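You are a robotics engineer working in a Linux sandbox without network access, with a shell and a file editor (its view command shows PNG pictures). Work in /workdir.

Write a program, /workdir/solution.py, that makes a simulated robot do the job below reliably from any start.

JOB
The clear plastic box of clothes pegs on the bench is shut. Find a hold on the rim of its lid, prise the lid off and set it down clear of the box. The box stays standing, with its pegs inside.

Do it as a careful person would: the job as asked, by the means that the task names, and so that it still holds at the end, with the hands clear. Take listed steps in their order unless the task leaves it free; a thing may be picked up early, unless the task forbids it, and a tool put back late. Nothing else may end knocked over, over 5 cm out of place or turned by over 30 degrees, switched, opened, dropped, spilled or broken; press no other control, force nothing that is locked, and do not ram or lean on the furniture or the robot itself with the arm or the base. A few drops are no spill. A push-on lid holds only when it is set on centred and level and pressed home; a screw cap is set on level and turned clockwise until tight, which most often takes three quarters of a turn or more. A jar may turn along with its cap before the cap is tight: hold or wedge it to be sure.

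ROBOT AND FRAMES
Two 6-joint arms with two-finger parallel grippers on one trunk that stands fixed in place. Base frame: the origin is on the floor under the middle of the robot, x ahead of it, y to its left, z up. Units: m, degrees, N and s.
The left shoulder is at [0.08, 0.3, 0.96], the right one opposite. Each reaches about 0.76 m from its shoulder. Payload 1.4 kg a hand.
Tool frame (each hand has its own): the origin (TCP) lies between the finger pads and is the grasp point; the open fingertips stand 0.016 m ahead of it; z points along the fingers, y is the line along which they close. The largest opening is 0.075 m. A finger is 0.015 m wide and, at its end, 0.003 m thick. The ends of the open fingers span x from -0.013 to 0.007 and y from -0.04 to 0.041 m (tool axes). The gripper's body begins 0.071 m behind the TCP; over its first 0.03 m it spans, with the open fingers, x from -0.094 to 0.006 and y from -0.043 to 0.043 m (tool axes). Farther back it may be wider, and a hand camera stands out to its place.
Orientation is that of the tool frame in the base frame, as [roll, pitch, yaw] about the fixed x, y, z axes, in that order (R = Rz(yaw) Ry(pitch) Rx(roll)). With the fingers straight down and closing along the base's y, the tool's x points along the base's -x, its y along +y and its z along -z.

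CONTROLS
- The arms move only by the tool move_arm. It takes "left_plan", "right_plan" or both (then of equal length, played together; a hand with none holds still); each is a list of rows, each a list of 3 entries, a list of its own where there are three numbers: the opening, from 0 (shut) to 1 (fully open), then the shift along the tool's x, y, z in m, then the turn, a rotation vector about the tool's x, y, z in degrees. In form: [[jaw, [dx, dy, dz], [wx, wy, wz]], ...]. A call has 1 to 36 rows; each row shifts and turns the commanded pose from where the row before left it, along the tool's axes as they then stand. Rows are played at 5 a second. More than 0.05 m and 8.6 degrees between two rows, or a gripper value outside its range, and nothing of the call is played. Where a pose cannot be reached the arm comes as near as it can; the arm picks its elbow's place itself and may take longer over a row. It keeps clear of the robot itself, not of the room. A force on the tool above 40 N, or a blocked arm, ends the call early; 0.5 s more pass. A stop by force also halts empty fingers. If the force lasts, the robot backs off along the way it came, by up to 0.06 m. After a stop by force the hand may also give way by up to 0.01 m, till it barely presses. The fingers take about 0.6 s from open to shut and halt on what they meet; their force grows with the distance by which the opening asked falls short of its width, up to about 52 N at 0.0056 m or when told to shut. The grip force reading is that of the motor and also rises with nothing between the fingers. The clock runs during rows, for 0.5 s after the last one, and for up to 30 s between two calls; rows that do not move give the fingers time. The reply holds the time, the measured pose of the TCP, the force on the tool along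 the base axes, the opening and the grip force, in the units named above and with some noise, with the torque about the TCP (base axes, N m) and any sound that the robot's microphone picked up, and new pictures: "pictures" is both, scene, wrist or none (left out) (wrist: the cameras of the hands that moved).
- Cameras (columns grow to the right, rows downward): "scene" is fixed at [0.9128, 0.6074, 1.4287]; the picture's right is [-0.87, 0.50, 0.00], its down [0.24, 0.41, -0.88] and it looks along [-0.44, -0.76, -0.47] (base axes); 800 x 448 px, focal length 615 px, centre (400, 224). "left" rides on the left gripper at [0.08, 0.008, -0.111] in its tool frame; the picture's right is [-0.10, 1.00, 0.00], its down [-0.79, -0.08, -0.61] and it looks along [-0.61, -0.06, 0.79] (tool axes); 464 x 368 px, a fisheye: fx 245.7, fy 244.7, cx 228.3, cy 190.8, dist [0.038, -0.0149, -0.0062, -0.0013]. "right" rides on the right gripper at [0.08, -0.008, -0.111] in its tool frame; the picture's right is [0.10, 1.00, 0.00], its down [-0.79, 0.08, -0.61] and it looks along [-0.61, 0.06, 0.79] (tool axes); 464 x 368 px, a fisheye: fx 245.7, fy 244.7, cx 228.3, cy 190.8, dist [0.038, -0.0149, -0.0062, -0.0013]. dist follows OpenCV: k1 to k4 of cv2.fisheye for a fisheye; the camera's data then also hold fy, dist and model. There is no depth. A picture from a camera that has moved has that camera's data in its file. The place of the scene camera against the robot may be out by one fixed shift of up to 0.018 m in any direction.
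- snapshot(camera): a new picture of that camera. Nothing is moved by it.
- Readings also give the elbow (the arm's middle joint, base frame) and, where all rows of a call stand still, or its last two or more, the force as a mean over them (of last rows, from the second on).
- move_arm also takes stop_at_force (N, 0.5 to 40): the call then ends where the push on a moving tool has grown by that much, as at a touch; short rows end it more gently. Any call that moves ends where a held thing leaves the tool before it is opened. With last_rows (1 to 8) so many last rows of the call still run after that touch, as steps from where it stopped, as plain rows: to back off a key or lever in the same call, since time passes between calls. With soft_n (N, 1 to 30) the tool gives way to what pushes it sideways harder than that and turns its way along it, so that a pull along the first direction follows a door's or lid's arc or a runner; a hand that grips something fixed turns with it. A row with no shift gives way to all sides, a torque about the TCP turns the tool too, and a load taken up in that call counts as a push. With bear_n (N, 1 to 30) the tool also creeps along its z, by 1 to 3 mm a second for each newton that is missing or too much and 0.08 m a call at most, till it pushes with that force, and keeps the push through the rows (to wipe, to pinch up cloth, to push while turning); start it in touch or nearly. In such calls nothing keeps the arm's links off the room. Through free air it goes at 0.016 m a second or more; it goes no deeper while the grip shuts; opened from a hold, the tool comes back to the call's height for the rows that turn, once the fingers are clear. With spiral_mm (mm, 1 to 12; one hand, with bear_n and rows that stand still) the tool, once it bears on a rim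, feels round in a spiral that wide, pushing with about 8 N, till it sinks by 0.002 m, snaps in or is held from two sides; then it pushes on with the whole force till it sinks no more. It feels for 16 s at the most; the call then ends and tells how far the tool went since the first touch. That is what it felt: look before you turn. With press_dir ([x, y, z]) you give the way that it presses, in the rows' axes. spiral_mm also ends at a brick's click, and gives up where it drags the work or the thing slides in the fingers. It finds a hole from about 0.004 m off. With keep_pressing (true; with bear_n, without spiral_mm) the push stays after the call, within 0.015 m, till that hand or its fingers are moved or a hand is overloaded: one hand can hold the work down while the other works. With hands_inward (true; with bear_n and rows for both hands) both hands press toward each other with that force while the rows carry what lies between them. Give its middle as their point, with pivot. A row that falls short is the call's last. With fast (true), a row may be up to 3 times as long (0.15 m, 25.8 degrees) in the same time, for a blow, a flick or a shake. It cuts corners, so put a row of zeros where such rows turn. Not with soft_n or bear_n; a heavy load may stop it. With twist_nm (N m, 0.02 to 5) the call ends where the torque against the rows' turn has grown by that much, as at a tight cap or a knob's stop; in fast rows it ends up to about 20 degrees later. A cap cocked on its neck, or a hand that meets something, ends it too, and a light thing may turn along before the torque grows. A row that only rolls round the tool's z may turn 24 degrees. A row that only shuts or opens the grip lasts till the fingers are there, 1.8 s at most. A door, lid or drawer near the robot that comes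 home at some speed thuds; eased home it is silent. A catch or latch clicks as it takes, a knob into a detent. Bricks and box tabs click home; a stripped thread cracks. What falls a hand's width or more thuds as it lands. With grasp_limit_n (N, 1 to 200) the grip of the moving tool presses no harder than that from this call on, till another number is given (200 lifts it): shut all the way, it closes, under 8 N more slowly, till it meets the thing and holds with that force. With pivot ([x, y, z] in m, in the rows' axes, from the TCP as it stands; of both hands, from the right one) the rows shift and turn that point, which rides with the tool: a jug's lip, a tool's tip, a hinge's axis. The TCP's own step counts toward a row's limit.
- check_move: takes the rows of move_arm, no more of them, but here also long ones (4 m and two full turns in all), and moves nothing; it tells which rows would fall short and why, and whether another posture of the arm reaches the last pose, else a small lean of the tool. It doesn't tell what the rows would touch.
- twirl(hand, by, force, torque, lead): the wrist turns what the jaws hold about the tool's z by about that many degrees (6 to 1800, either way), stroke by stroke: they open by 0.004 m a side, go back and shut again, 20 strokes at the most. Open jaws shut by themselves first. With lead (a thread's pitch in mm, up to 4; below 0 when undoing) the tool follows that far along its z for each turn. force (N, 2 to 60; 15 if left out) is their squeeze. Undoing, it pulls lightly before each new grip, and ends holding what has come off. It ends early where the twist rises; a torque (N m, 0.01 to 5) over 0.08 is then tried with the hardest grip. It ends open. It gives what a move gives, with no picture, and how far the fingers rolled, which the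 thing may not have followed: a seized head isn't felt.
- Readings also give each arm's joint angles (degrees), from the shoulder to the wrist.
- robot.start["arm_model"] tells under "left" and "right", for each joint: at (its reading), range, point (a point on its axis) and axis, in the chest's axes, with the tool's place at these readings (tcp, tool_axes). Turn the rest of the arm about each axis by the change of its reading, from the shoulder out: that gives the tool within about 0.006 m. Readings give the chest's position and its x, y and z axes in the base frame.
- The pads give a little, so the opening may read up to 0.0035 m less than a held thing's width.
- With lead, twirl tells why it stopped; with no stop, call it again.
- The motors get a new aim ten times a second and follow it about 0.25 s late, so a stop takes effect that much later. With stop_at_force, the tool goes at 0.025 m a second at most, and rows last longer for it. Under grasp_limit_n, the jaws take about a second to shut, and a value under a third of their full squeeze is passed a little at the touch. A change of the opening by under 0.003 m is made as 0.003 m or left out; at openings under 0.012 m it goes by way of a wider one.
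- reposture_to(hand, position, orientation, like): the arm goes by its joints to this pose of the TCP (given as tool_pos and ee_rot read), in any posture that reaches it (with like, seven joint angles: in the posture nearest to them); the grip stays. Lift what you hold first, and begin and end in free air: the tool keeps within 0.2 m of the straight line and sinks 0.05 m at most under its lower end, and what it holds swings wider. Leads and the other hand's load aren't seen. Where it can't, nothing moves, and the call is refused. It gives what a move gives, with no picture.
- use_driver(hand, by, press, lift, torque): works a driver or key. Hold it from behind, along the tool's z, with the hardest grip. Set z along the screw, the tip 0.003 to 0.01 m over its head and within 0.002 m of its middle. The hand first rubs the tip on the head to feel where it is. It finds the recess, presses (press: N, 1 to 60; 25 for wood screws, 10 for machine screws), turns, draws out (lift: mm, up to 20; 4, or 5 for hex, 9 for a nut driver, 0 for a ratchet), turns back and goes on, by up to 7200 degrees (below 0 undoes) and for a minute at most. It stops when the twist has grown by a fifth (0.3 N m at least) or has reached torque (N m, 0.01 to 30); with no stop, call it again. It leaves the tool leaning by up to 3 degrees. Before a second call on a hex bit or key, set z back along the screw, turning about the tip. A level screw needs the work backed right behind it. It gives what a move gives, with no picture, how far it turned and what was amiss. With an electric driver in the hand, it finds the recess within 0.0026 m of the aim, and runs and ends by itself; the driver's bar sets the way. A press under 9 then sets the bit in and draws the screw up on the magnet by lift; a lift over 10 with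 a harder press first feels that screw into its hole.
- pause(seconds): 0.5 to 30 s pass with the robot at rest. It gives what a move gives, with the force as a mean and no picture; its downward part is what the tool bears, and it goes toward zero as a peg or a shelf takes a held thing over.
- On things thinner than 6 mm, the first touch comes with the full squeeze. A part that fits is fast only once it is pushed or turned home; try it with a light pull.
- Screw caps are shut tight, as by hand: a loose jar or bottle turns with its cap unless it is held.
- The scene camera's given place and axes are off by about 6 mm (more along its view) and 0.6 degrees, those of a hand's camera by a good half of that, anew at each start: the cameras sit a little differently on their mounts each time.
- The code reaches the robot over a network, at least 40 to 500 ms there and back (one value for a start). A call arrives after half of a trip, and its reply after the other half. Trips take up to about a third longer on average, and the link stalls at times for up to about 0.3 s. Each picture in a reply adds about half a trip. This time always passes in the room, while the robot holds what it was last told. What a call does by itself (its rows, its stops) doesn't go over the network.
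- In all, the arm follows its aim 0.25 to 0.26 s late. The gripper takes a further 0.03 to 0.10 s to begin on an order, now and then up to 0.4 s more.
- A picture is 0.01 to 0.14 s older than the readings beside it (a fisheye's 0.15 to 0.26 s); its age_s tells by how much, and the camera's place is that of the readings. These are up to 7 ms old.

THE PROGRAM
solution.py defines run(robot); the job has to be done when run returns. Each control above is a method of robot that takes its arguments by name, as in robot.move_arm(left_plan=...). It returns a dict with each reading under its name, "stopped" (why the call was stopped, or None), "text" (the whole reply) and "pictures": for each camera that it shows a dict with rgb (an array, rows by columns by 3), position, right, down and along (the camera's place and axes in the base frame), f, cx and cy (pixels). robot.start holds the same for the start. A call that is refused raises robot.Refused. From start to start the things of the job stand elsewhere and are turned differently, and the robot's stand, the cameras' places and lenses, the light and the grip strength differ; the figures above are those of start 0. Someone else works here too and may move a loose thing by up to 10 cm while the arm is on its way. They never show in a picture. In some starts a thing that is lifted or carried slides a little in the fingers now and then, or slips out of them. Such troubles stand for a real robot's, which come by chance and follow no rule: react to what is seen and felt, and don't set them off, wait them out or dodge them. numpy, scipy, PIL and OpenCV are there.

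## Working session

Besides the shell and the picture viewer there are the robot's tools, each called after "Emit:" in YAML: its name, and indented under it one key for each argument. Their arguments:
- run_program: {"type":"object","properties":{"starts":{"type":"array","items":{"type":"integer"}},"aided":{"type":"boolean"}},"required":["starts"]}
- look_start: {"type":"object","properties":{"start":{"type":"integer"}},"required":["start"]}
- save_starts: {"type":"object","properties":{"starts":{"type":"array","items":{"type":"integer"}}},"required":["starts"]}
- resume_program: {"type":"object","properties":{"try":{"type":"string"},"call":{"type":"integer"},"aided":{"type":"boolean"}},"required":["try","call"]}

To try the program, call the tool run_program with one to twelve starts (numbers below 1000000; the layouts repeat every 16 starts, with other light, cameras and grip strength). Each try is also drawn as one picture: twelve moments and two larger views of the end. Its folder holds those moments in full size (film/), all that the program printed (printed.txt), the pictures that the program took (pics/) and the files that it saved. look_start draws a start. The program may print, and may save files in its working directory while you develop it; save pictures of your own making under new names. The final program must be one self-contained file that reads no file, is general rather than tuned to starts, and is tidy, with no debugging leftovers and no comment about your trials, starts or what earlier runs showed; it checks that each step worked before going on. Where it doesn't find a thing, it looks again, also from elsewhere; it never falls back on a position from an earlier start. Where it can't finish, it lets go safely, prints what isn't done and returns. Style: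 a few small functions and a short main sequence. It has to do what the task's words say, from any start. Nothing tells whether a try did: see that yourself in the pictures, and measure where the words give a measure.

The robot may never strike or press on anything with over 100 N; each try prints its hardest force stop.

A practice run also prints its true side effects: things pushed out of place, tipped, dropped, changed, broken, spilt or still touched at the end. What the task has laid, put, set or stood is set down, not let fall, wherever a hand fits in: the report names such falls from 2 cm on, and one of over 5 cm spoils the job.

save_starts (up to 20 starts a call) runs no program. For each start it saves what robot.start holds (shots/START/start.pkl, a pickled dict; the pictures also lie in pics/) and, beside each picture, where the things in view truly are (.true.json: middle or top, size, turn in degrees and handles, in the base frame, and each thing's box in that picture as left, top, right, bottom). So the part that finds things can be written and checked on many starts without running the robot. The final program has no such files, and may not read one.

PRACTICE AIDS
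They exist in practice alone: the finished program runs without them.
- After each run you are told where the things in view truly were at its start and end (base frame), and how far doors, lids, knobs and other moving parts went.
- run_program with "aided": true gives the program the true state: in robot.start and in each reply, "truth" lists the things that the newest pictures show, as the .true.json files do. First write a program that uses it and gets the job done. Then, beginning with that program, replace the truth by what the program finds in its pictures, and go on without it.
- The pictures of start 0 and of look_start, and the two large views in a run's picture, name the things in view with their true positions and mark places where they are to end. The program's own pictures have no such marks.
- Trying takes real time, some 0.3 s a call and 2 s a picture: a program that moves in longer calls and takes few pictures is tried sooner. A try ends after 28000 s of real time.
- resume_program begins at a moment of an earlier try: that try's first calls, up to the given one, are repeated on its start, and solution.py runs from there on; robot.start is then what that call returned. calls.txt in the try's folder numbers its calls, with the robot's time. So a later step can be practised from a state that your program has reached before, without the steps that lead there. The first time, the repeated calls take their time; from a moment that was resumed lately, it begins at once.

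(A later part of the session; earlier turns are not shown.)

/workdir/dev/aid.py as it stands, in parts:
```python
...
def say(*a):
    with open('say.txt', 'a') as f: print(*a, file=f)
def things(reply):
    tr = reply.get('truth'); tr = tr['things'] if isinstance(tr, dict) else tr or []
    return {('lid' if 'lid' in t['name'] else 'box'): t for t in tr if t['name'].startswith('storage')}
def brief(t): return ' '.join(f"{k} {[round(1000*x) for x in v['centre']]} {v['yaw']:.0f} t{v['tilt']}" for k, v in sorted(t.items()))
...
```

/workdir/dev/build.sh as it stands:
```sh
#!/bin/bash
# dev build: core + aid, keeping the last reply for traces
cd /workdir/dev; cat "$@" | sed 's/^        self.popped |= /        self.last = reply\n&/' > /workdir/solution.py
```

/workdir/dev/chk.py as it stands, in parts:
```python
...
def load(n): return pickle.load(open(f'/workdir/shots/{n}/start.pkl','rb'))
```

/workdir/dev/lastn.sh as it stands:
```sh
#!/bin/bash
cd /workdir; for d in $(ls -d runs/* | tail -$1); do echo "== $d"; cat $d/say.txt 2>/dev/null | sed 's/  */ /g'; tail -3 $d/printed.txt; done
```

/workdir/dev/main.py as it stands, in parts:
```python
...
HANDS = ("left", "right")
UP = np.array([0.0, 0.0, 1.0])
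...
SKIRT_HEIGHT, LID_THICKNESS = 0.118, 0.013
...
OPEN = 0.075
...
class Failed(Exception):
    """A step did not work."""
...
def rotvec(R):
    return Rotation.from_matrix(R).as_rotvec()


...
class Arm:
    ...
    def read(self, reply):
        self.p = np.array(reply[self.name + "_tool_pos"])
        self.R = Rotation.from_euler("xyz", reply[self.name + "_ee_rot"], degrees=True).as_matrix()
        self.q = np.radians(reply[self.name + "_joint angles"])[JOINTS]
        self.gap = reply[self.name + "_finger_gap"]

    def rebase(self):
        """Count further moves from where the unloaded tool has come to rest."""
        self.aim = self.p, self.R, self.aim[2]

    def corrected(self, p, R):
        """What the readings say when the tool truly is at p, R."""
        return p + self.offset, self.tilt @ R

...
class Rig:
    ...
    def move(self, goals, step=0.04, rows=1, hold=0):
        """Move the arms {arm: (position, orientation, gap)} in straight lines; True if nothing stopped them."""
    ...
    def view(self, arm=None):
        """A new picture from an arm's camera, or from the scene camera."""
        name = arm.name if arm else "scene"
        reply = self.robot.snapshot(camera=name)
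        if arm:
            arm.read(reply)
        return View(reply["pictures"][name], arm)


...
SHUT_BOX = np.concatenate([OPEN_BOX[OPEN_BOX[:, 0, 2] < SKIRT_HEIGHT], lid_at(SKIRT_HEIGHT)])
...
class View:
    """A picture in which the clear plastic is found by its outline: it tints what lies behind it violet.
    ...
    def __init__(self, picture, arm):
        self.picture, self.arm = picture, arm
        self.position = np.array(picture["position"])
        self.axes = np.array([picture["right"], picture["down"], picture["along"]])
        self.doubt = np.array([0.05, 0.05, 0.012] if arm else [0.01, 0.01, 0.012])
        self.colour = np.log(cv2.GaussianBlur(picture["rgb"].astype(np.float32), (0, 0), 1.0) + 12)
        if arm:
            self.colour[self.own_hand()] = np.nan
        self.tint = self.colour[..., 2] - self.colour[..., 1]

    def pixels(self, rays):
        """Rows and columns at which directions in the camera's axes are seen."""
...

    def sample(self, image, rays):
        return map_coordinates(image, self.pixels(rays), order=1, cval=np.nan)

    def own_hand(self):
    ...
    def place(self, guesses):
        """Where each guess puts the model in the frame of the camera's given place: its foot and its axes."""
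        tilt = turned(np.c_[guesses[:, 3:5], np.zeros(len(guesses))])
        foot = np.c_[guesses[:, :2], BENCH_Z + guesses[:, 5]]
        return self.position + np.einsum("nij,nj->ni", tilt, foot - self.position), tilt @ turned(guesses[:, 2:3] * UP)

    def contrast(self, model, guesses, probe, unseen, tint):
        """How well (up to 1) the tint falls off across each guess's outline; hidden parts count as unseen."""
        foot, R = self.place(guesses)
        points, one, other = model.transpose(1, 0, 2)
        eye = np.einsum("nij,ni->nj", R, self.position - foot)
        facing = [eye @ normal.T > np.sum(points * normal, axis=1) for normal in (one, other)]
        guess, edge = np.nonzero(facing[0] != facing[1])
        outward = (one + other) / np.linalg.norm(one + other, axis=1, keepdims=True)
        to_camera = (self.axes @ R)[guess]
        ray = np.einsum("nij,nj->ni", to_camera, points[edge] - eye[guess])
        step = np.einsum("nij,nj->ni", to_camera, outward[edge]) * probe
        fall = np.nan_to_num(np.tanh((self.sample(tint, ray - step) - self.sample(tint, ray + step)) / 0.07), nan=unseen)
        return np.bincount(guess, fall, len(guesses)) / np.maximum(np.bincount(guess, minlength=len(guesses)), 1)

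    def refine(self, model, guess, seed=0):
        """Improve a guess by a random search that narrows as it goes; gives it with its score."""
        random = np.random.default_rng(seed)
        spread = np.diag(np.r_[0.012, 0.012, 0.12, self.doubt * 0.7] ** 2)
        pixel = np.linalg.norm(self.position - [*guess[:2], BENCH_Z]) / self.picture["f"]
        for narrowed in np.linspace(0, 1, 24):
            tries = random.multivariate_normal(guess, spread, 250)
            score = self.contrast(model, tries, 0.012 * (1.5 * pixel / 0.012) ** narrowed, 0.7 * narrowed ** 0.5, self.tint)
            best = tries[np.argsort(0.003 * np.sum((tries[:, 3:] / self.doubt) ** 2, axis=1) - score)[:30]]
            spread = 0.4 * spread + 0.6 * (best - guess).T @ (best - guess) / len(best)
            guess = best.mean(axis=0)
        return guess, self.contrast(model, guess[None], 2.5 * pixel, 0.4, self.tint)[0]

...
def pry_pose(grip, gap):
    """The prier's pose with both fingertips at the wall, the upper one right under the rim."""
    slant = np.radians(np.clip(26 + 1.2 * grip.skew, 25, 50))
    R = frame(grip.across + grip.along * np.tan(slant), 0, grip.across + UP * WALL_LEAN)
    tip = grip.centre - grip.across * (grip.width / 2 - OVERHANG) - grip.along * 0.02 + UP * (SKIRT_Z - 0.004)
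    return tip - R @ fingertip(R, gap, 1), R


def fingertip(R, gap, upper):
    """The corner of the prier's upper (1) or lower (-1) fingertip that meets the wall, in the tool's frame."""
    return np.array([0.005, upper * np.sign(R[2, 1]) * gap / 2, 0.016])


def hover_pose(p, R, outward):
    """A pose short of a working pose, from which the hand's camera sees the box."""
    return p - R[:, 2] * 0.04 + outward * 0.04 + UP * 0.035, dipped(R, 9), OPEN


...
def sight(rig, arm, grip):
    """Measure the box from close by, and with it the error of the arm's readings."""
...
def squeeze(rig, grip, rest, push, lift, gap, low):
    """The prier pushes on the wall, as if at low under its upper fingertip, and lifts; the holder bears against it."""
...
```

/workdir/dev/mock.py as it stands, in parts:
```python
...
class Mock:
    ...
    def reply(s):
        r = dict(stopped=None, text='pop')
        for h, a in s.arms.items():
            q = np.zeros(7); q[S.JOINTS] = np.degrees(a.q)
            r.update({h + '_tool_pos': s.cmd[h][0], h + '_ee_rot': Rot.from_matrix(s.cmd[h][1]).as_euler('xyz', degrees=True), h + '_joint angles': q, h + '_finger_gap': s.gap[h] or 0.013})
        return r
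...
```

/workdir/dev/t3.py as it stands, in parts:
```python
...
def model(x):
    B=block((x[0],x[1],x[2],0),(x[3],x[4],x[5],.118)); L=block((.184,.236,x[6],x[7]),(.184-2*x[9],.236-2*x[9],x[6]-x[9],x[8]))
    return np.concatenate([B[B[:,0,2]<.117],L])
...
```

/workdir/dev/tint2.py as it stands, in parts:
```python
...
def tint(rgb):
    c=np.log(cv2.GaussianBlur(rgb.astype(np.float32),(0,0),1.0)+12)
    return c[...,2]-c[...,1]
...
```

Emit:
run_program:
  starts: [0,2,4,9]
  aided: true

```text
start 0: the program crashed; ended at 3 s after 3 calls; force stops 0; side effects: none; picture: runs/024_start0/film.png
truly, at the start (base frame, m): storage box middle [0.609, -0.072, 0.897], turned 122.0 degrees; peg jaw middle [0.591, -0.144, 0.844], turned to -0.0 degrees (shut 0.0, open 14.0); clothes peg middle [0.591, -0.137, 0.844], turned -145.0 degrees; peg jaw middle [0.583, -0.12, 0.844], turned to -0.0 degrees (shut 0.0, open 14.0); clothes peg middle [0.584, -0.113, 0.844], turned -147.0 degrees; peg jaw middle [0.568, -0.101, 0.844], turned to -0.0 degrees (shut 0.0, open 14.0); clothes peg middle [0.569, -0.094, 0.844], turned -149.0 degrees; peg jaw middle [0.552, -0.082, 0.844], turned to -0.0 degrees (shut 0.0, open 14.0); clothes peg middle [0.554, -0.075, 0.844], turned -151.0 degrees; peg jaw middle [0.545, -0.059, 0.844], turned to -0.0 degrees (shut 0.0, open 14.0); clothes peg middle [0.546, -0.052, 0.844], turned -153.0 degrees; storage box lid middle [0.609, -0.072, 0.96], turned 122.0 degrees; peg jaw middle [0.674, -0.092, 0.844], turned to -0.0 degrees (shut 0.0, open 14.0); peg jaw middle [0.659, -0.074, 0.844], turned to -0.0 degrees (shut 0.0, open 14.0); clothes peg middle [0.675, -0.086, 0.844], turned -152.0 degrees; clothes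 peg middle [0.66, -0.067, 0.844], turned -145.0 degrees
truly, at the end (base frame, m): storage box middle [0.609, -0.072, 0.897], turned 122.0 degrees; storage box lid middle [0.609, -0.072, 0.96], turned 122.0 degrees; peg jaw middle [0.591, -0.144, 0.844], turned to -0.0 degrees (shut 0.0, open 14.0); clothes peg middle [0.591, -0.137, 0.844], turned -145.0 degrees; peg jaw middle [0.583, -0.12, 0.844], turned to -0.0 degrees (shut 0.0, open 14.0); clothes peg middle [0.584, -0.113, 0.844], turned -147.0 degrees; peg jaw middle [0.568, -0.101, 0.844], turned to -0.0 degrees (shut 0.0, open 14.0); clothes peg middle [0.569, -0.094, 0.844], turned -149.0 degrees; peg jaw middle [0.552, -0.082, 0.844], turned to -0.0 degrees (shut 0.0, open 14.0); clothes peg middle [0.554, -0.075, 0.844], turned -151.0 degrees; peg jaw middle [0.545, -0.059, 0.844], turned to -0.0 degrees (shut 0.0, open 14.0); clothes peg middle [0.546, -0.052, 0.844], turned -153.0 degrees
truly, parts that move: peg jaw turns from 0 (shut) to 14 (open) degrees: -0 at the start, -0 to -0 on the way, -0 at the end; peg jaw turns from 0 (shut) to 14 (open) degrees: -0 at the start, -0 to -0 on the way, -0 at the end; peg jaw turns from 0 (shut) to 14 (open) degrees: -0 at the start, -0 to -0 on the way, -0 at the end; peg jaw turns from 0 (shut) to 14 (open) degrees: -0 at the start, -0 to -0 on the way, -0 at the end; peg jaw turns from 0 (shut) to 14 (open) degrees: -0 at the start, -0 to -0 on the way, -0 at the end; peg jaw turns from 0 (shut) to 14 (open) degrees: -0 at the start, -0 to -0 on the way, -0 at the end; peg jaw turns from 0 (shut) to 14 (open) degrees: -0 at the start, -0 to -0 on the way, -0 at the end
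Traceback (most recent call last):
  File "solution.py", line 455, in run
    grip = Grip(rig, find_box(rig))
                     ~~~~~~~~^^^^^
  File "solution.py", line 342, in find_box
    views = [rig.view(arm) for arm in (None, *rig.arms)]
             ~~~~~~~~^^^^^
  File "solution.py", line 482, in _view2
    if arm: arm.read(reply)
            ~~~~~~~~^^^^^^^
  File "solution.py", line 86, in read
    self.p = np.array(reply[self.name + "_tool_pos"])
                      ~~~~~^^^^^^^^^^^^^^^^^^^^^^^^^
KeyError: 'left_tool_pos'

start 2: the program crashed; ended at 3 s after 3 calls; force stops 0; side effects: none; picture: runs/024_start2/film.png
truly, at the start (base frame, m): storage box middle [0.59, 0.149, 0.897], turned 104.0 degrees; clothes peg middle [0.537, 0.188, 0.844], turned -171.0 degrees; peg jaw middle [0.533, 0.181, 0.844], turned to -0.0 degrees (shut 0.0, open 14.0); clothes peg middle [0.536, 0.163, 0.844], turned -169.0 degrees; peg jaw middle [0.533, 0.157, 0.844], turned to -0.0 degrees (shut 0.0, open 14.0); clothes peg middle [0.545, 0.14, 0.844], turned -167.0 degrees; peg jaw middle [0.542, 0.134, 0.844], turned to -0.0 degrees (shut 0.0, open 14.0); clothes peg middle [0.554, 0.118, 0.844], turned -165.0 degrees; clothes peg middle [0.623, 0.209, 0.844], turned -169.0 degrees; peg jaw middle [0.551, 0.111, 0.844], turned to -0.0 degrees (shut 0.0, open 14.0); peg jaw middle [0.619, 0.203, 0.844], turned to -0.0 degrees (shut 0.0, open 14.0); storage box lid middle [0.59, 0.149, 0.96], turned 104.0 degrees; clothes peg middle [0.553, 0.093, 0.844], turned -163.0 degrees; clothes peg middle [0.632, 0.186, 0.844], turned -167.0 degrees; peg jaw middle [0.628, 0.18, 0.844], turned to -0.0 degrees (shut 0.0, open 14.0); peg jaw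 middle [0.551, 0.086, 0.844], turned to -0.0 degrees (shut 0.0, open 14.0)
truly, at the end (base frame, m): storage box middle [0.59, 0.149, 0.897], turned 104.0 degrees; storage box lid middle [0.59, 0.149, 0.96], turned 104.0 degrees; clothes peg middle [0.537, 0.188, 0.844], turned -171.0 degrees; peg jaw middle [0.533, 0.181, 0.844], turned to -0.0 degrees (shut 0.0, open 14.0); clothes peg middle [0.536, 0.163, 0.844], turned -169.0 degrees; peg jaw middle [0.533, 0.157, 0.844], turned to -0.0 degrees (shut 0.0, open 14.0); clothes peg middle [0.545, 0.14, 0.844], turned -167.0 degrees; peg jaw middle [0.542, 0.134, 0.844], turned to -0.0 degrees (shut 0.0, open 14.0); clothes peg middle [0.623, 0.209, 0.844], turned -169.0 degrees; peg jaw middle [0.619, 0.203, 0.844], turned to -0.0 degrees (shut 0.0, open 14.0); clothes peg middle [0.554, 0.118, 0.844], turned -165.0 degrees; peg jaw middle [0.551, 0.111, 0.844], turned to -0.0 degrees (shut 0.0, open 14.0); clothes peg middle [0.632, 0.186, 0.844], turned -167.0 degrees; peg jaw middle [0.628, 0.18, 0.844], turned to -0.0 degrees (shut 0.0, open 14.0); clothes peg middle [0.631, 0.161, 0.844], turned -164.0 degrees; peg jaw middle [0.551, 0.086, 0.844], turned to -0.0 degrees (shut 0.0, open 14.0)
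truly, parts that move: peg jaw turns from 0 (shut) to 14 (open) degrees: -0 at the start, -0 to -0 on the way, -0 at the end; peg jaw turns from 0 (shut) to 14 (open) degrees: -0 at the start, -0 to -0 on the way, -0 at the end; peg jaw turns from 0 (shut) to 14 (open) degrees: -0 at the start, -0 to -0 on the way, -0 at the end; peg jaw turns from 0 (shut) to 14 (open) degrees: -0 at the start, -0 to -0 on the way, -0 at the end; peg jaw turns from 0 (shut) to 14 (open) degrees: -0 at the start, -0 to -0 on the way, -0 at the end; peg jaw turns from 0 (shut) to 14 (open) degrees: -0 at the start, -0 to -0 on the way, -0 at the end; peg jaw turns from 0 (shut) to 14 (open) degrees: -0 at the start, -0 to -0 on the way, -0 at the end
Traceback (most recent call last):
  File "solution.py", line 455, in run
    grip = Grip(rig, find_box(rig))
                     ~~~~~~~~^^^^^
  File "solution.py", line 342, in find_box
    views = [rig.view(arm) for arm in (None, *rig.arms)]
             ~~~~~~~~^^^^^
  File "solution.py", line 482, in _view2
    if arm: arm.read(reply)
            ~~~~~~~~^^^^^^^
  File "solution.py", line 86, in read
    self.p = np.array(reply[self.name + "_tool_pos"])
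                      ~~~~~^^^^^^^^^^^^^^^^^^^^^^^^^
KeyError: 'left_tool_pos'

start 4: the program crashed; ended at 2 s after 3 calls; force stops 0; side effects: none; picture: runs/024_start4/film.png
truly, at the start (base frame, m): storage box middle [0.586, -0.089, 0.897], turned 112.0 degrees; peg jaw middle [0.556, -0.157, 0.844], turned to -0.0 degrees (shut 0.0, open 14.0); clothes peg middle [0.558, -0.15, 0.844], turned -155.0 degrees; peg jaw middle [0.552, -0.132, 0.844], turned to -0.0 degrees (shut 0.0, open 14.0); clothes peg middle [0.554, -0.125, 0.844], turned -157.0 degrees; peg jaw middle [0.54, -0.111, 0.844], turned to -0.0 degrees (shut 0.0, open 14.0); clothes peg middle [0.543, -0.104, 0.844], turned -159.0 degrees; peg jaw middle [0.528, -0.09, 0.844], turned to -0.0 degrees (shut 0.0, open 14.0); clothes peg middle [0.531, -0.083, 0.844], turned -161.0 degrees; peg jaw middle [0.525, -0.065, 0.844], turned to -0.0 degrees (shut 0.0, open 14.0); clothes peg middle [0.528, -0.058, 0.844], turned -163.0 degrees; storage box lid middle [0.586, -0.089, 0.96], turned 112.0 degrees; peg jaw middle [0.646, -0.12, 0.844], turned to -0.0 degrees (shut 0.0, open 14.0); clothes peg middle [0.649, -0.113, 0.844], turned -161.0 degrees; peg jaw middle [0.635, -0.099, 0.844], turned to -0.0 degrees (shut 0.0, open 14.0); clothes peg middle [0.637, -0.092, 0.844], turned -154.0 degrees
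truly, at the end (base frame, m): storage box middle [0.586, -0.089, 0.897], turned 112.0 degrees; storage box lid middle [0.586, -0.089, 0.96], turned 112.0 degrees; peg jaw middle [0.556, -0.157, 0.844], turned to -0.0 degrees (shut 0.0, open 14.0); clothes peg middle [0.558, -0.15, 0.844], turned -155.0 degrees; peg jaw middle [0.552, -0.132, 0.844], turned to -0.0 degrees (shut 0.0, open 14.0); clothes peg middle [0.554, -0.125, 0.844], turned -157.0 degrees; peg jaw middle [0.54, -0.111, 0.844], turned to -0.0 degrees (shut 0.0, open 14.0); clothes peg middle [0.543, -0.104, 0.844], turned -159.0 degrees; peg jaw middle [0.528, -0.09, 0.844], turned to -0.0 degrees (shut 0.0, open 14.0); clothes peg middle [0.531, -0.083, 0.844], turned -161.0 degrees; peg jaw middle [0.525, -0.065, 0.844], turned to -0.0 degrees (shut 0.0, open 14.0); clothes peg middle [0.528, -0.058, 0.844], turned -163.0 degrees; peg jaw middle [0.646, -0.12, 0.844], turned to -0.0 degrees (shut 0.0, open 14.0); clothes peg middle [0.649, -0.113, 0.844], turned -161.0 degrees; clothes peg middle [0.637, -0.092, 0.844], turned -154.0 degrees; clothes peg middle [0.625, -0.071, 0.844], turned -156.0 degrees
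truly, parts that move: peg jaw turns from 0 (shut) to 14 (open) degrees: -0 at the start, -0 to -0 on the way, -0 at the end; peg jaw turns from 0 (shut) to 14 (open) degrees: -0 at the start, -0 to -0 on the way, -0 at the end; peg jaw turns from 0 (shut) to 14 (open) degrees: -0 at the start, -0 to -0 on the way, -0 at the end; peg jaw turns from 0 (shut) to 14 (open) degrees: -0 at the start, -0 to -0 on the way, -0 at the end; peg jaw turns from 0 (shut) to 14 (open) degrees: -0 at the start, -0 to -0 on the way, -0 at the end; peg jaw turns from 0 (shut) to 14 (open) degrees: -0 at the start, -0 to -0 on the way, -0 at the end; peg jaw turns from 0 (shut) to 14 (open) degrees: -0 at the start, -0 to -0 on the way, -0 at the end; peg jaw turns from 0 (shut) to 14 (open) degrees: -0 at the start, -0 to -0 on the way, -0 at the end
Traceback (most recent call last):
  File "solution.py", line 455, in run
    grip = Grip(rig, find_box(rig))
                     ~~~~~~~~^^^^^
  File "solution.py", line 342, in find_box
    views = [rig.view(arm) for arm in (None, *rig.arms)]
             ~~~~~~~~^^^^^
  File "solution.py", line 482, in _view2
    if arm: arm.read(reply)
            ~~~~~~~~^^^^^^^
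  File "solution.py", line 86, in read
    self.p = np.array(reply[self.name + "_tool_pos"])
                      ~~~~~^^^^^^^^^^^^^^^^^^^^^^^^^
KeyError: 'left_tool_pos'

start 9: the program crashed; ended at 3 s after 3 calls; force stops 0; side effects: none; picture: runs/024_start9/film.png
truly, at the start (base frame, m): storage box middle [0.583, 0.19, 0.897], turned -33.0 degrees; peg jaw middle [0.516, 0.181, 0.844], turned to -0.0 degrees (shut 0.0, open 14.0); clothes peg middle [0.517, 0.174, 0.844], turned 53.0 degrees; peg jaw middle [0.569, 0.263, 0.844], turned to -0.0 degrees (shut 0.0, open 14.0); clothes peg middle [0.572, 0.256, 0.844], turned 60.0 degrees; peg jaw middle [0.537, 0.17, 0.844], turned to -0.0 degrees (shut 0.0, open 14.0); clothes peg middle [0.539, 0.164, 0.844], turned 60.0 degrees; peg jaw middle [0.586, 0.245, 0.844], turned to -0.0 degrees (shut 0.0, open 14.0); clothes peg middle [0.588, 0.238, 0.844], turned 58.0 degrees; peg jaw middle [0.559, 0.16, 0.844], turned to -0.0 degrees (shut 0.0, open 14.0); clothes peg middle [0.561, 0.153, 0.844], turned 58.0 degrees; peg jaw middle [0.608, 0.234, 0.844], turned to -0.0 degrees (shut 0.0, open 14.0); storage box lid middle [0.583, 0.19, 0.96], turned -33.0 degrees; clothes peg middle [0.61, 0.227, 0.844], turned 56.0 degrees; peg jaw middle [0.576, 0.142, 0.844], turned to -0.0 degrees (shut 0.0, open 14.0); peg jaw middle [0.63, 0.223, 0.844], turned to -0.0 degrees (shut 0.0, open 14.0)
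truly, at the end (base frame, m): storage box middle [0.583, 0.19, 0.897], turned -33.0 degrees; storage box lid middle [0.583, 0.19, 0.96], turned -33.0 degrees; peg jaw middle [0.569, 0.263, 0.844], turned to -0.0 degrees (shut 0.0, open 14.0); peg jaw middle [0.516, 0.181, 0.844], turned to -0.0 degrees (shut 0.0, open 14.0); clothes peg middle [0.572, 0.256, 0.844], turned 60.0 degrees; clothes peg middle [0.517, 0.174, 0.844], turned 53.0 degrees; peg jaw middle [0.586, 0.245, 0.844], turned to -0.0 degrees (shut 0.0, open 14.0); peg jaw middle [0.537, 0.17, 0.844], turned to -0.0 degrees (shut 0.0, open 14.0); clothes peg middle [0.588, 0.238, 0.844], turned 58.0 degrees; clothes peg middle [0.539, 0.164, 0.844], turned 60.0 degrees; peg jaw middle [0.608, 0.234, 0.844], turned to -0.0 degrees (shut 0.0, open 14.0); peg jaw middle [0.559, 0.16, 0.844], turned to -0.0 degrees (shut 0.0, open 14.0); clothes peg middle [0.61, 0.227, 0.844], turned 56.0 degrees; clothes peg middle [0.561, 0.153, 0.844], turned 58.0 degrees; peg jaw middle [0.63, 0.223, 0.844], turned to -0.0 degrees (shut 0.0, open 14.0); peg jaw middle [0.576, 0.142, 0.844], turned to -0.0 degrees (shut 0.0, open 14.0)
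truly, parts that move: peg jaw turns from 0 (shut) to 14 (open) degrees: -0 at the start, -0 to -0 on the way, -0 at the end; peg jaw turns from 0 (shut) to 14 (open) degrees: -0 at the start, -0 to -0 on the way, -0 at the end; peg jaw turns from 0 (shut) to 14 (open) degrees: -0 at the start, -0 to -0 on the way, -0 at the end; peg jaw turns from 0 (shut) to 14 (open) degrees: -0 at the start, -0 to -0 on the way, -0 at the end; peg jaw turns from 0 (shut) to 14 (open) degrees: -0 at the start, -0 to -0 on the way, -0 at the end; peg jaw turns from 0 (shut) to 14 (open) degrees: -0 at the start, -0 to -0 on the way, -0 at the end; peg jaw turns from 0 (shut) to 14 (open) degrees: -0 at the start, -0 to -0 on the way, -0 at the end; peg jaw turns from 0 (shut) to 14 (open) degrees: -0 at the start, -0 to -0 on the way, -0 at the end
Traceback (most recent call last):
  File "solution.py", line 455, in run
    grip = Grip(rig, find_box(rig))
                     ~~~~~~~~^^^^^
  File "solution.py", line 342, in find_box
    views = [rig.view(arm) for arm in (None, *rig.arms)]
             ~~~~~~~~^^^^^
  File "solution.py", line 482, in _view2
    if arm: arm.read(reply)
            ~~~~~~~~^^^^^^^
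  File "solution.py", line 86, in read
    self.p = np.array(reply[self.name + "_tool_pos"])
                      ~~~~~^^^^^^^^^^^^^^^^^^^^^^^^^
KeyError: 'left_tool_pos'
```

```bash
cd /workdir; dev/lastn.sh 4
```

```text
== runs/024_start0
    self.p = np.array(reply[self.name + "_tool_pos"])
                      ~~~~~^^^^^^^^^^^^^^^^^^^^^^^^^
KeyError: 'left_tool_pos'
== runs/024_start2
    self.p = np.array(reply[self.name + "_tool_pos"])
                      ~~~~~^^^^^^^^^^^^^^^^^^^^^^^^^
KeyError: 'left_tool_pos'
== runs/024_start4
    self.p = np.array(reply[self.name + "_tool_pos"])
                      ~~~~~^^^^^^^^^^^^^^^^^^^^^^^^^
KeyError: 'left_tool_pos'
== runs/024_start9
    self.p = np.array(reply[self.name + "_tool_pos"])
                      ~~~~~^^^^^^^^^^^^^^^^^^^^^^^^^
KeyError: 'left_tool_pos'
```

```bash
cd /workdir; python3 - <<'EOF'
s=open('dev/main.py').read()
s=s.replace('''        reply = self.robot.snapshot(camera=name)
        if arm:
            arm.read(reply)
        return View(reply["pictures"][name], arm)''','''        return View(self.robot.snapshot(camera=name)["pictures"][name], arm)''')
open('dev/main.py','w').write(s)
s=open('dev/aid.py').read()
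s=s.replace("    if arm: arm.read(reply)\n","")
open('dev/aid.py','w').write(s)
EOF
dev/build.sh main.py aid.py
```

```text
(no output)
```

Emit:
run_program:
  starts: [4]
  aided: true

```text
start 4: the program ran to its end; ended at 60 s after 45 calls; force stops 0; side effects: peg box was pushed out of place; picture: runs/025_start4/film.png
truly, at the start (base frame, m): storage box middle [0.586, -0.089, 0.897], turned 112.0 degrees; peg jaw middle [0.556, -0.157, 0.844], turned to -0.0 degrees (shut 0.0, open 14.0); clothes peg middle [0.558, -0.15, 0.844], turned -155.0 degrees; peg jaw middle [0.552, -0.132, 0.844], turned to -0.0 degrees (shut 0.0, open 14.0); clothes peg middle [0.554, -0.125, 0.844], turned -157.0 degrees; peg jaw middle [0.54, -0.111, 0.844], turned to -0.0 degrees (shut 0.0, open 14.0); clothes peg middle [0.543, -0.104, 0.844], turned -159.0 degrees; peg jaw middle [0.528, -0.09, 0.844], turned to -0.0 degrees (shut 0.0, open 14.0); clothes peg middle [0.531, -0.083, 0.844], turned -161.0 degrees; peg jaw middle [0.525, -0.065, 0.844], turned to -0.0 degrees (shut 0.0, open 14.0); clothes peg middle [0.528, -0.058, 0.844], turned -163.0 degrees; storage box lid middle [0.586, -0.089, 0.96], turned 112.0 degrees; peg jaw middle [0.646, -0.12, 0.844], turned to -0.0 degrees (shut 0.0, open 14.0); clothes peg middle [0.649, -0.113, 0.844], turned -161.0 degrees; peg jaw middle [0.635, -0.099, 0.844], turned to -0.0 degrees (shut 0.0, open 14.0); clothes peg middle [0.637, -0.092, 0.844], turned -154.0 degrees
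truly, at the end (base frame, m): storage box middle [0.583, -0.034, 0.897], turned 117.0 degrees; peg jaw middle [0.558, -0.104, 0.844], turned to -0.0 degrees (shut 0.0, open 14.0); clothes peg middle [0.559, -0.097, 0.844], turned -149.0 degrees; storage box lid middle [0.618, 0.171, 0.842], turned 112.0 degrees; peg jaw middle [0.552, -0.08, 0.844], turned to -0.0 degrees (shut 0.0, open 14.0); clothes peg middle [0.554, -0.073, 0.844], turned -151.0 degrees; peg jaw middle [0.538, -0.061, 0.844], turned to -0.0 degrees (shut 0.0, open 14.0); clothes peg middle [0.54, -0.054, 0.844], turned -153.0 degrees; peg jaw middle [0.524, -0.041, 0.844], turned to -0.0 degrees (shut 0.0, open 14.0); clothes peg middle [0.526, -0.034, 0.844], turned -155.0 degrees; peg jaw middle [0.518, -0.016, 0.844], turned to -0.0 degrees (shut 0.0, open 14.0); clothes peg middle [0.52, -0.009, 0.844], turned -157.0 degrees
truly, parts that move: peg jaw turns from 0 (shut) to 14 (open) degrees: -0 at the start, -0 to -0 on the way, -0 at the end; peg jaw turns from 0 (shut) to 14 (open) degrees: -0 at the start, -0 to -0 on the way, -0 at the end; peg jaw turns from 0 (shut) to 14 (open) degrees: -0 at the start, -0 to -0 on the way, -0 at the end; peg jaw turns from 0 (shut) to 14 (open) degrees: -0 at the start, -0 to -0 on the way, -0 at the end; peg jaw turns from 0 (shut) to 14 (open) degrees: -0 at the start, -0 to -0 on the way, -0 at the end; peg jaw turns from 0 (shut) to 14 (open) degrees: -0 at the start, -0 to -0 on the way, -0 at the end; peg jaw turns from 0 (shut) to 14 (open) degrees: -0 at the start, -0 to -0 on the way, -0 at the end; peg jaw turns from 0 (shut) to 14 (open) degrees: -0 at the start, -0 to -0 on the way, -0 at the end
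```

```bash
cd /workdir; dev/lastn.sh 1
```

```text
== runs/025_start4
look box [586, -89, 897] 112 t0 lid [586, -89, 960] 112 t0 scene s0.87 e[18. 4.] 0.0 tilt[ 0.1 -0. ] dz5 | left s0.70 e[10. 5.] 0.3 tilt[-1.2 1.5] dz-3 | right s0.68 e[-10. 15.] 2.5 tilt[-0.9 -2.2] dz5
sight left s0.75 e[8. 1.] -1.7 tilt[-1.4 2. ] dz-7
short gap 45.0 off [ 0. -2. 1.] 
pinched gap 12.8 off [ 5. -11. 6.] box [591, -97, 897] 111 t0 lid [591, -98, 960] 111 t0 
turned -22 w0.184 left gap 12.8 box [588, -87, 898] 89 t1 lid [588, -88, 961] 89 t1 
sight right s0.59 e[-1. -3.] 0.3 tilt[ 1.7 -4. ] dz-24
short gap 12.7 off [-3. 0. 6.] 
N8 U0 g60 n-83 t-21 z945 lean 5.2 gap 59.6/0 F 7,3,-4 B 7,1 
N5 U5 g60 n-84 t-20 z948 lean 5.2 gap 60.1/0 F 6,-3,6 B 6,7 
N15 U8 g64 n-82 t-20 z954 lean 5.6 gap 64.6/2 F 15,-2,8 B 15,7 
N22 U11 g68 n-80 t-21 z958 lean 5.9 gap 68.8/2 F 22,3,7 B 21,11 
N28 U13 g72 n-78 t-21 z959 lean 5.9 gap 69.6/0 F 28,3,10 B 25,11 
N33 U15 g75 n-75 t-23 z965 lean 5.8 gap 74.9/2 F 33,2,12 B 31,14 POP heard: pop
N0 U0 g75 n-83 t-20 z960 lean 5.6 gap 74.3/0 F 0,4,-6 B 3,2 POP 
released gap 12.8 box [585, -85, 897] 87 t0 lid [585, -85, 961] 88 t0 
back gap 12.8 box [583, -91, 897] 105 t0 lid [583, -91, 962] 108 t1 
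lifted gap 12.6 box [582, -89, 897] 106 t0 lid [580, -90, 972] 108 t6 
carried gap 12.5 box [582, -32, 897] 119 t0 lid [627, 188, 979] 127 t5 
low gap 13.4 off [11. -7. 45.] box [582, -32, 897] 118 t0 lid [636, 186, 942] 127 t13 
open gap 74.6 box [583, -34, 897] 117 t0 lid [618, 171, 842] 112 t0 
out gap 74.6 box [583, -34, 897] 117 t0 lid [618, 171, 842] 112 t0 
```

```bash
cd /workdir; cat > dev/x1.py <<'EOF'
EXTRA = 0.025
def prise(rig, grip):
    holder, prier = grip.holder, grip.prier
    gap = 0.066
    rig.move({prier: hover_pose(*pry_pose(grip, gap), -grip.across)}, hold=2)
    sight(rig, prier, grip)
    p, R = prier.corrected(*pry_pose(grip, gap))
    short = p - grip.across * 0.025 - UP * 0.009
    rig.move({prier: (short, R, gap)}, step=0.02, hold=1)
    prier.rebase()
    rig.move({prier: (p - UP * 0.009, R, gap)}, step=0.012)
    tip = p + R @ fingertip(R, gap, 1)
    rest = {holder: holder.aim[:2], prier: (tip - UP * 0.009, R)}
    squeeze(rig, grip, rest, 8, 0, gap, gap / 2)
    rest[prier] = tip + UP * 0.003, R
    squeeze(rig, grip, rest, 5, 5, gap, gap / 2)
    tr = trace
    for push in (16, 19, 22, 25, 28, 31, 34):
        globals()['trace'] = lambda *a: None
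        squeeze(rig, grip, rest, push, push * OPEN / grip.width + 2, 0.069, 0.075 + EXTRA / 2)
        globals()['trace'] = tr
        if not rig.popped: squeeze(rig, grip, rest, push, push * OPEN / grip.width + 2, 0.075, 0.075 + EXTRA)
        say('    ', brief(things(rig.robot.snapshot(camera='scene'))), rig.popped)
        if rig.popped:
            break
    raise Failed('test over')
EOF
dev/build.sh main.py aid.py x1.py
```

```text
(no output)
```

Emit:
run_program:
  starts: [4]
  aided: true

```text
start 4: the program ran to its end; ended at 31 s after 23 calls; force stops 0; side effects: peg box is still touched; peg box/cap is still touched; picture: runs/026_start4/film.png
truly, at the start (base frame, m): storage box middle [0.586, -0.089, 0.897], turned 112.0 degrees; peg jaw middle [0.556, -0.157, 0.844], turned to -0.0 degrees (shut 0.0, open 14.0); clothes peg middle [0.558, -0.15, 0.844], turned -155.0 degrees; peg jaw middle [0.552, -0.132, 0.844], turned to -0.0 degrees (shut 0.0, open 14.0); clothes peg middle [0.554, -0.125, 0.844], turned -157.0 degrees; peg jaw middle [0.54, -0.111, 0.844], turned to -0.0 degrees (shut 0.0, open 14.0); clothes peg middle [0.543, -0.104, 0.844], turned -159.0 degrees; peg jaw middle [0.528, -0.09, 0.844], turned to -0.0 degrees (shut 0.0, open 14.0); clothes peg middle [0.531, -0.083, 0.844], turned -161.0 degrees; peg jaw middle [0.525, -0.065, 0.844], turned to -0.0 degrees (shut 0.0, open 14.0); clothes peg middle [0.528, -0.058, 0.844], turned -163.0 degrees; storage box lid middle [0.586, -0.089, 0.96], turned 112.0 degrees; peg jaw middle [0.646, -0.12, 0.844], turned to -0.0 degrees (shut 0.0, open 14.0); clothes peg middle [0.649, -0.113, 0.844], turned -161.0 degrees; peg jaw middle [0.635, -0.099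, 0.844], turned to -0.0 degrees (shut 0.0, open 14.0); clothes peg middle [0.637, -0.092, 0.844], turned -154.0 degrees
truly, at the end (base frame, m): storage box middle [0.586, -0.086, 0.898], turned 86.0 degrees; peg jaw middle [0.53, -0.133, 0.844], turned to -0.0 degrees (shut 0.0, open 14.0); clothes peg middle [0.534, -0.128, 0.845], turned 179.0 degrees; storage box lid middle [0.586, -0.087, 0.963], turned 87.0 degrees; peg jaw middle [0.537, -0.109, 0.845], turned to -0.0 degrees (shut 0.0, open 14.0); peg jaw middle [0.627, -0.139, 0.844], turned to -0.0 degrees (shut 0.0, open 14.0); clothes peg middle [0.542, -0.104, 0.845], turned 177.0 degrees; clothes peg middle [0.632, -0.134, 0.845], turned 173.0 degrees; peg jaw middle [0.626, -0.115, 0.845], turned to -0.0 degrees (shut 0.0, open 14.0); clothes peg middle [0.631, -0.11, 0.845], turned -180.0 degrees; peg jaw middle [0.536, -0.085, 0.845], turned to -0.0 degrees (shut 0.0, open 14.0); clothes peg middle [0.54, -0.08, 0.846], turned 175.0 degrees; clothes peg middle [0.636, -0.038, 0.846], turned 174.0 degrees; peg jaw middle [0.625, -0.091, 0.845], turned to -0.0 degrees (shut 0.0, open 14.0); clothes peg middle [0.547, -0.032, 0.846], turned 171.0 degrees; peg jaw middle [0.63, -0.043, 0.846], turned to -0.0 degrees (shut 0.0, open 14.0)
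truly, parts that move: peg jaw turns from 0 (shut) to 14 (open) degrees: -0 at the start, -0 to -0 on the way, -0 at the end; peg jaw turns from 0 (shut) to 14 (open) degrees: -0 at the start, -0 to -0 on the way, -0 at the end; peg jaw turns from 0 (shut) to 14 (open) degrees: -0 at the start, -0 to -0 on the way, -0 at the end; peg jaw turns from 0 (shut) to 14 (open) degrees: -0 at the start, -0 to -0 on the way, -0 at the end; peg jaw turns from 0 (shut) to 14 (open) degrees: -0 at the start, -0 to -0 on the way, -0 at the end; peg jaw turns from 0 (shut) to 14 (open) degrees: -0 at the start, -0 to -0 on the way, -0 at the end; peg jaw turns from 0 (shut) to 14 (open) degrees: -0 at the start, -0 to -0 on the way, -0 at the end; peg jaw turns from 0 (shut) to 14 (open) degrees: -0 at the start, -0 to -0 on the way, -0 at the end
```

```bash
cd /workdir; dev/lastn.sh 1 | tail -n +6
```

```text
turned -23 w0.184 left gap 12.7 box [588, -85, 898] 88 t1 lid [588, -86, 961] 88 t1 
sight right s0.63 e[-2. -4.] 1.5 tilt[ 0.3 -1.6] dz-7
N8 U0 g66 n-81 t-22 z943 lean 5.4 gap 65.8/0 F 6,1,-2 B 7,2 
N5 U5 g66 n-81 t-20 z946 lean 5.4 gap 66.2/1 F 6,-3,7 B 6,6 
N16 U9 g75 n-78 t-22 z955 lean 5.6 gap 74.5/0 F 16,-0,8 B 15,8 POP heard: pop
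 box [586, -86, 898] 86 t1 lid [586, -87, 963] 87 t0 True
FAILED test over
```

```bash
cd /workdir; cat > dev/vt.py <<'EOF'
import sys,pickle,time,glob,types; sys.path.insert(0,'/workdir/dev')
from main import *
def mk(sh):
    arm=sh['tool'] and types.SimpleNamespace(p=sh['tool'][0],R=sh['tool'][1],gap=sh['tool'][2],name=sh['name'])
    return View(sh['pic'],arm)
def shots(folders,tag):
    for f in folders:
        try: L=pickle.load(open(f+'/shots.pkl','rb'))
        except FileNotFoundError: continue
        for sh in L:
            if sh['tag']==tag and 'pic' in sh: yield f.split('/')[-1],sh
def true_guess(sh,k='box'):
    t=sh['truth'][k]; return np.array([*t['centre'][:2],np.radians(t['yaw']),0,0,0])
def draw(view, model, g, im, col=(0,255,0)):
    p,R=view.place(g[None]); p,R=p[0],R[0]
    pts,one,other=model.transpose(1,0,2); eye=R.T@(view.position-p)
    sil=(np.sum((eye-pts)*one,1)>0)!=(np.sum((eye-pts)*other,1)>0)
    v,u=view.pixels((pts[sil]@R.T+p-view.position)@view.axes.T)
    s=im.shape[1]/view.tint.shape[1]
    for a,b in zip(u,v):
        if abs(a)<5000 and abs(b)<5000: cv2.circle(im,(int(((a+.5)*s-.5)*16),int(((b+.5)*s-.5)*16)),20,col,-1,cv2.LINE_AA,4)
def image(v,w=600):
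    im=np.clip(v.picture['rgb'][...,::-1]*1.3,0,255).astype('uint8')
    im=cv2.resize(im,(w,im.shape[0]*w//im.shape[1]),interpolation=cv2.INTER_CUBIC); return im
def save(ims,cols=3):
    H=max(i.shape[0] for i in ims); ims=[np.pad(i,((0,H-i.shape[0]),(0,0),(0,0))) for i in ims]; ims+=[ims[0]*0]*(-len(ims)%cols)
    cv2.imwrite('/tmp/m.png',np.vstack([np.hstack(ims[i:i+cols]) for i in range(0,len(ims),cols)]))
def tiperr(v,g,g0):
    p,R=v.place(g[None]); p0,R0=v.place(g0[None])
    tip=v.arm.p+v.arm.R[:,2]*0.06+(g0[0]-v.arm.p[0],g0[1]-v.arm.p[1],0)/np.linalg.norm(g0[:2]-v.arm.p[:2])*0.03-UP*0.04
    return np.r_[1000*(R0[0]@(R[0].T@(tip-p[0]))+p0[0]-tip), np.degrees(rotvec(R0[0]@R[0].T))]
if __name__=='__main__':
    ims=[]
    for f,sh in shots(sys.argv[1:],'sight'):
        v=mk(sh); g0=true_guess(sh)
        res=sorted([v.refine(SHUT_BOX,g0,s) for s in range(5)],key=lambda r:-r[1])
        E=np.array([tiperr(v,g,g0) for g,s in res])
        print(f,sh['name'][0],'s',np.round([res[0][1],res[-1][1]],2),'true-read',E[0].round(1),'sd',E.std(0).round(1))
        im=image(v); draw(v,SHUT_BOX,res[0][0],im); ims.append(im)
    save(ims[:6],3 if len(ims)!=4 else 2)
EOF
python3 dev/vt.py runs/025_start4 runs/026_start4
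```

```text
025_start4 l s [0.74 0.74] true-read [-7.7  1.1  5.7  1.3 -1.8  1.5] sd [0.1 0.  0.  0.  0.  0. ]
025_start4 r s [0.59 0.58] true-read [-4.5  0.7  8.3 -1.7  4.  -0.4] sd [0.2 0.1 0.2 0.1 0.  0. ]
026_start4 l s [0.74 0.74] true-read [-9.   0.8  5.6  1.4 -1.8  2. ] sd [1.2 0.3 0.3 0.1 0.1 0.7]
026_start4 r s [0.63 0.63] true-read [-2.3  3.9  1.8 -0.3  1.6 -1.5] sd [0.1 0.1 0.  0.  0.  0. ]
```

View /tmp/m.png

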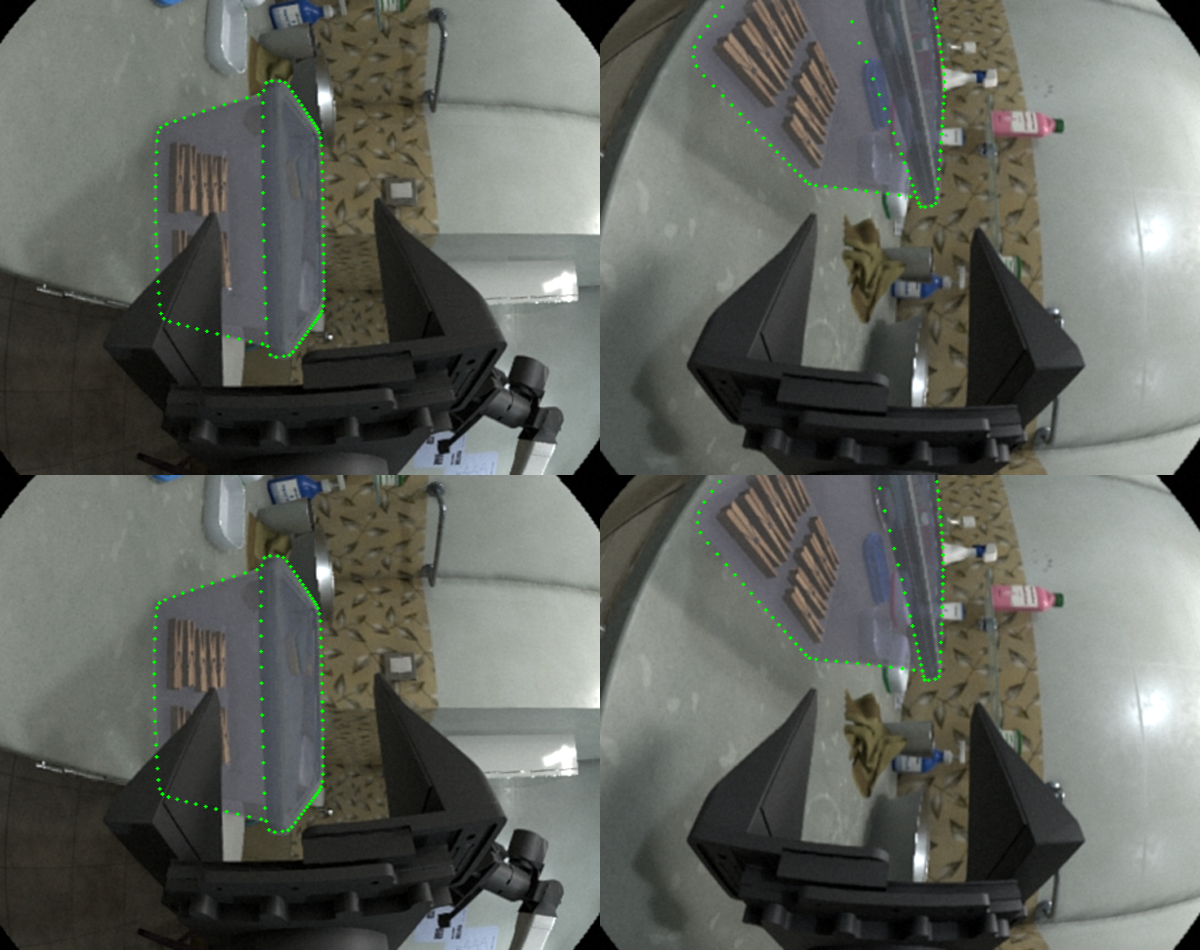

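```bash
cd /workdir; python3 - <<'EOF'
s=open('dev/main.py').read()
s=s.replace('''        self.tint = self.colour[..., 2] - self.colour[..., 1]
''','''        self.tint = self.colour[..., 2] - self.colour[..., 1]
        self.cues = np.stack([self.tint, -0.5 * self.colour[..., 1]], axis=-1)
''')
s=s.replace('''    def sample(self, image, rays):
        return map_coordinates(image, self.pixels(rays), order=1, cval=np.nan)
''','''    def sample(self, image, rays, layers):
        return map_coordinates(image, (*self.pixels(rays), layers), order=1, cval=np.nan)
''')
s=s.replace("def contrast(self, model, guesses, probe, unseen, tint):","def contrast(self, model, guesses, probe, unseen, cues):")
s=s.replace('''        fall = np.nan_to_num(np.tanh((self.sample(tint, ray - step) - self.sample(tint, ray + step)) / 0.07), nan=unseen)
''','''        skirt = (np.isclose(points[:, 2], SKIRT_HEIGHT) & (other[:, 2] == -1))[edge]
        fall = self.sample(cues, ray - step, skirt) - self.sample(cues, ray + step, skirt)
        fall = np.nan_to_num(np.tanh(fall / 0.07), nan=unseen)
''')
s=s.replace(", self.tint)",", self.cues)")
open('dev/main.py','w').write(s)
EOF
python3 dev/vt.py runs/025_start4 runs/026_start4
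cat > dev/t4.py <<'EOF'
from vt import *
for f in sorted(glob.glob('runs/022_*')):
    for sh in pickle.load(open(f+'/shots.pkl','rb')):
        if sh['tag'] not in('hover','turned'): continue
        t=sh['truth']['box']
        for k in HANDS:
            if np.linalg.norm(sh['tool'][k][0][:2]-t['centre'][:2])<0.24:
                s2=dict(pic=sh['pics'][k],tool=sh['tool'][k],name=k,truth=sh['truth']); v=mk(s2); g0=true_guess(s2)
                res=sorted([v.refine(SHUT_BOX,g0,s) for s in range(4)],key=lambda r:-r[1]); E=np.array([tiperr(v,g,g0) for g,s in res])
                print(f[-7:],sh['tag'][0],k[0],'s',np.round([res[0][1],res[-1][1]],2),'true-read',E[0].round(1),'sd',E.std(0).round(1))
EOF
cd /workdir; PYTHONPATH=dev python3 dev/t4.py
```

```text
025_start4 l s [0.77 0.77] true-read [-8.2  1.5  6.5  1.7 -2.1  1.1] sd [0. 0. 0. 0. 0. 0.]
025_start4 r s [0.69 0.69] true-read [-4.   3.3  1.9 -0.1  2.1 -2.1] sd [0. 0. 0. 0. 0. 0.]
026_start4 l s [0.77 0.77] true-read [-7.7  1.6  6.6  1.7 -2.   0.8] sd [0.1 0.1 0.  0.  0.  0. ]
026_start4 r s [0.7 0.7] true-read [-0.5  1.6  2.4  0.5  3.   0.2] sd [0.2 0.1 0.  0.  0.  0.1]Traceback (most recent call last):
  File "/workdir/dev/t4.py", line 1, in <module>
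    from vt import *
  File "/workdir/dev/vt.py", line 2, in <module>
    from main import *
  File "/workdir/dev/main.py", line 6, in <module>
    import cv2
ModuleNotFoundError: No module named 'cv2'
```

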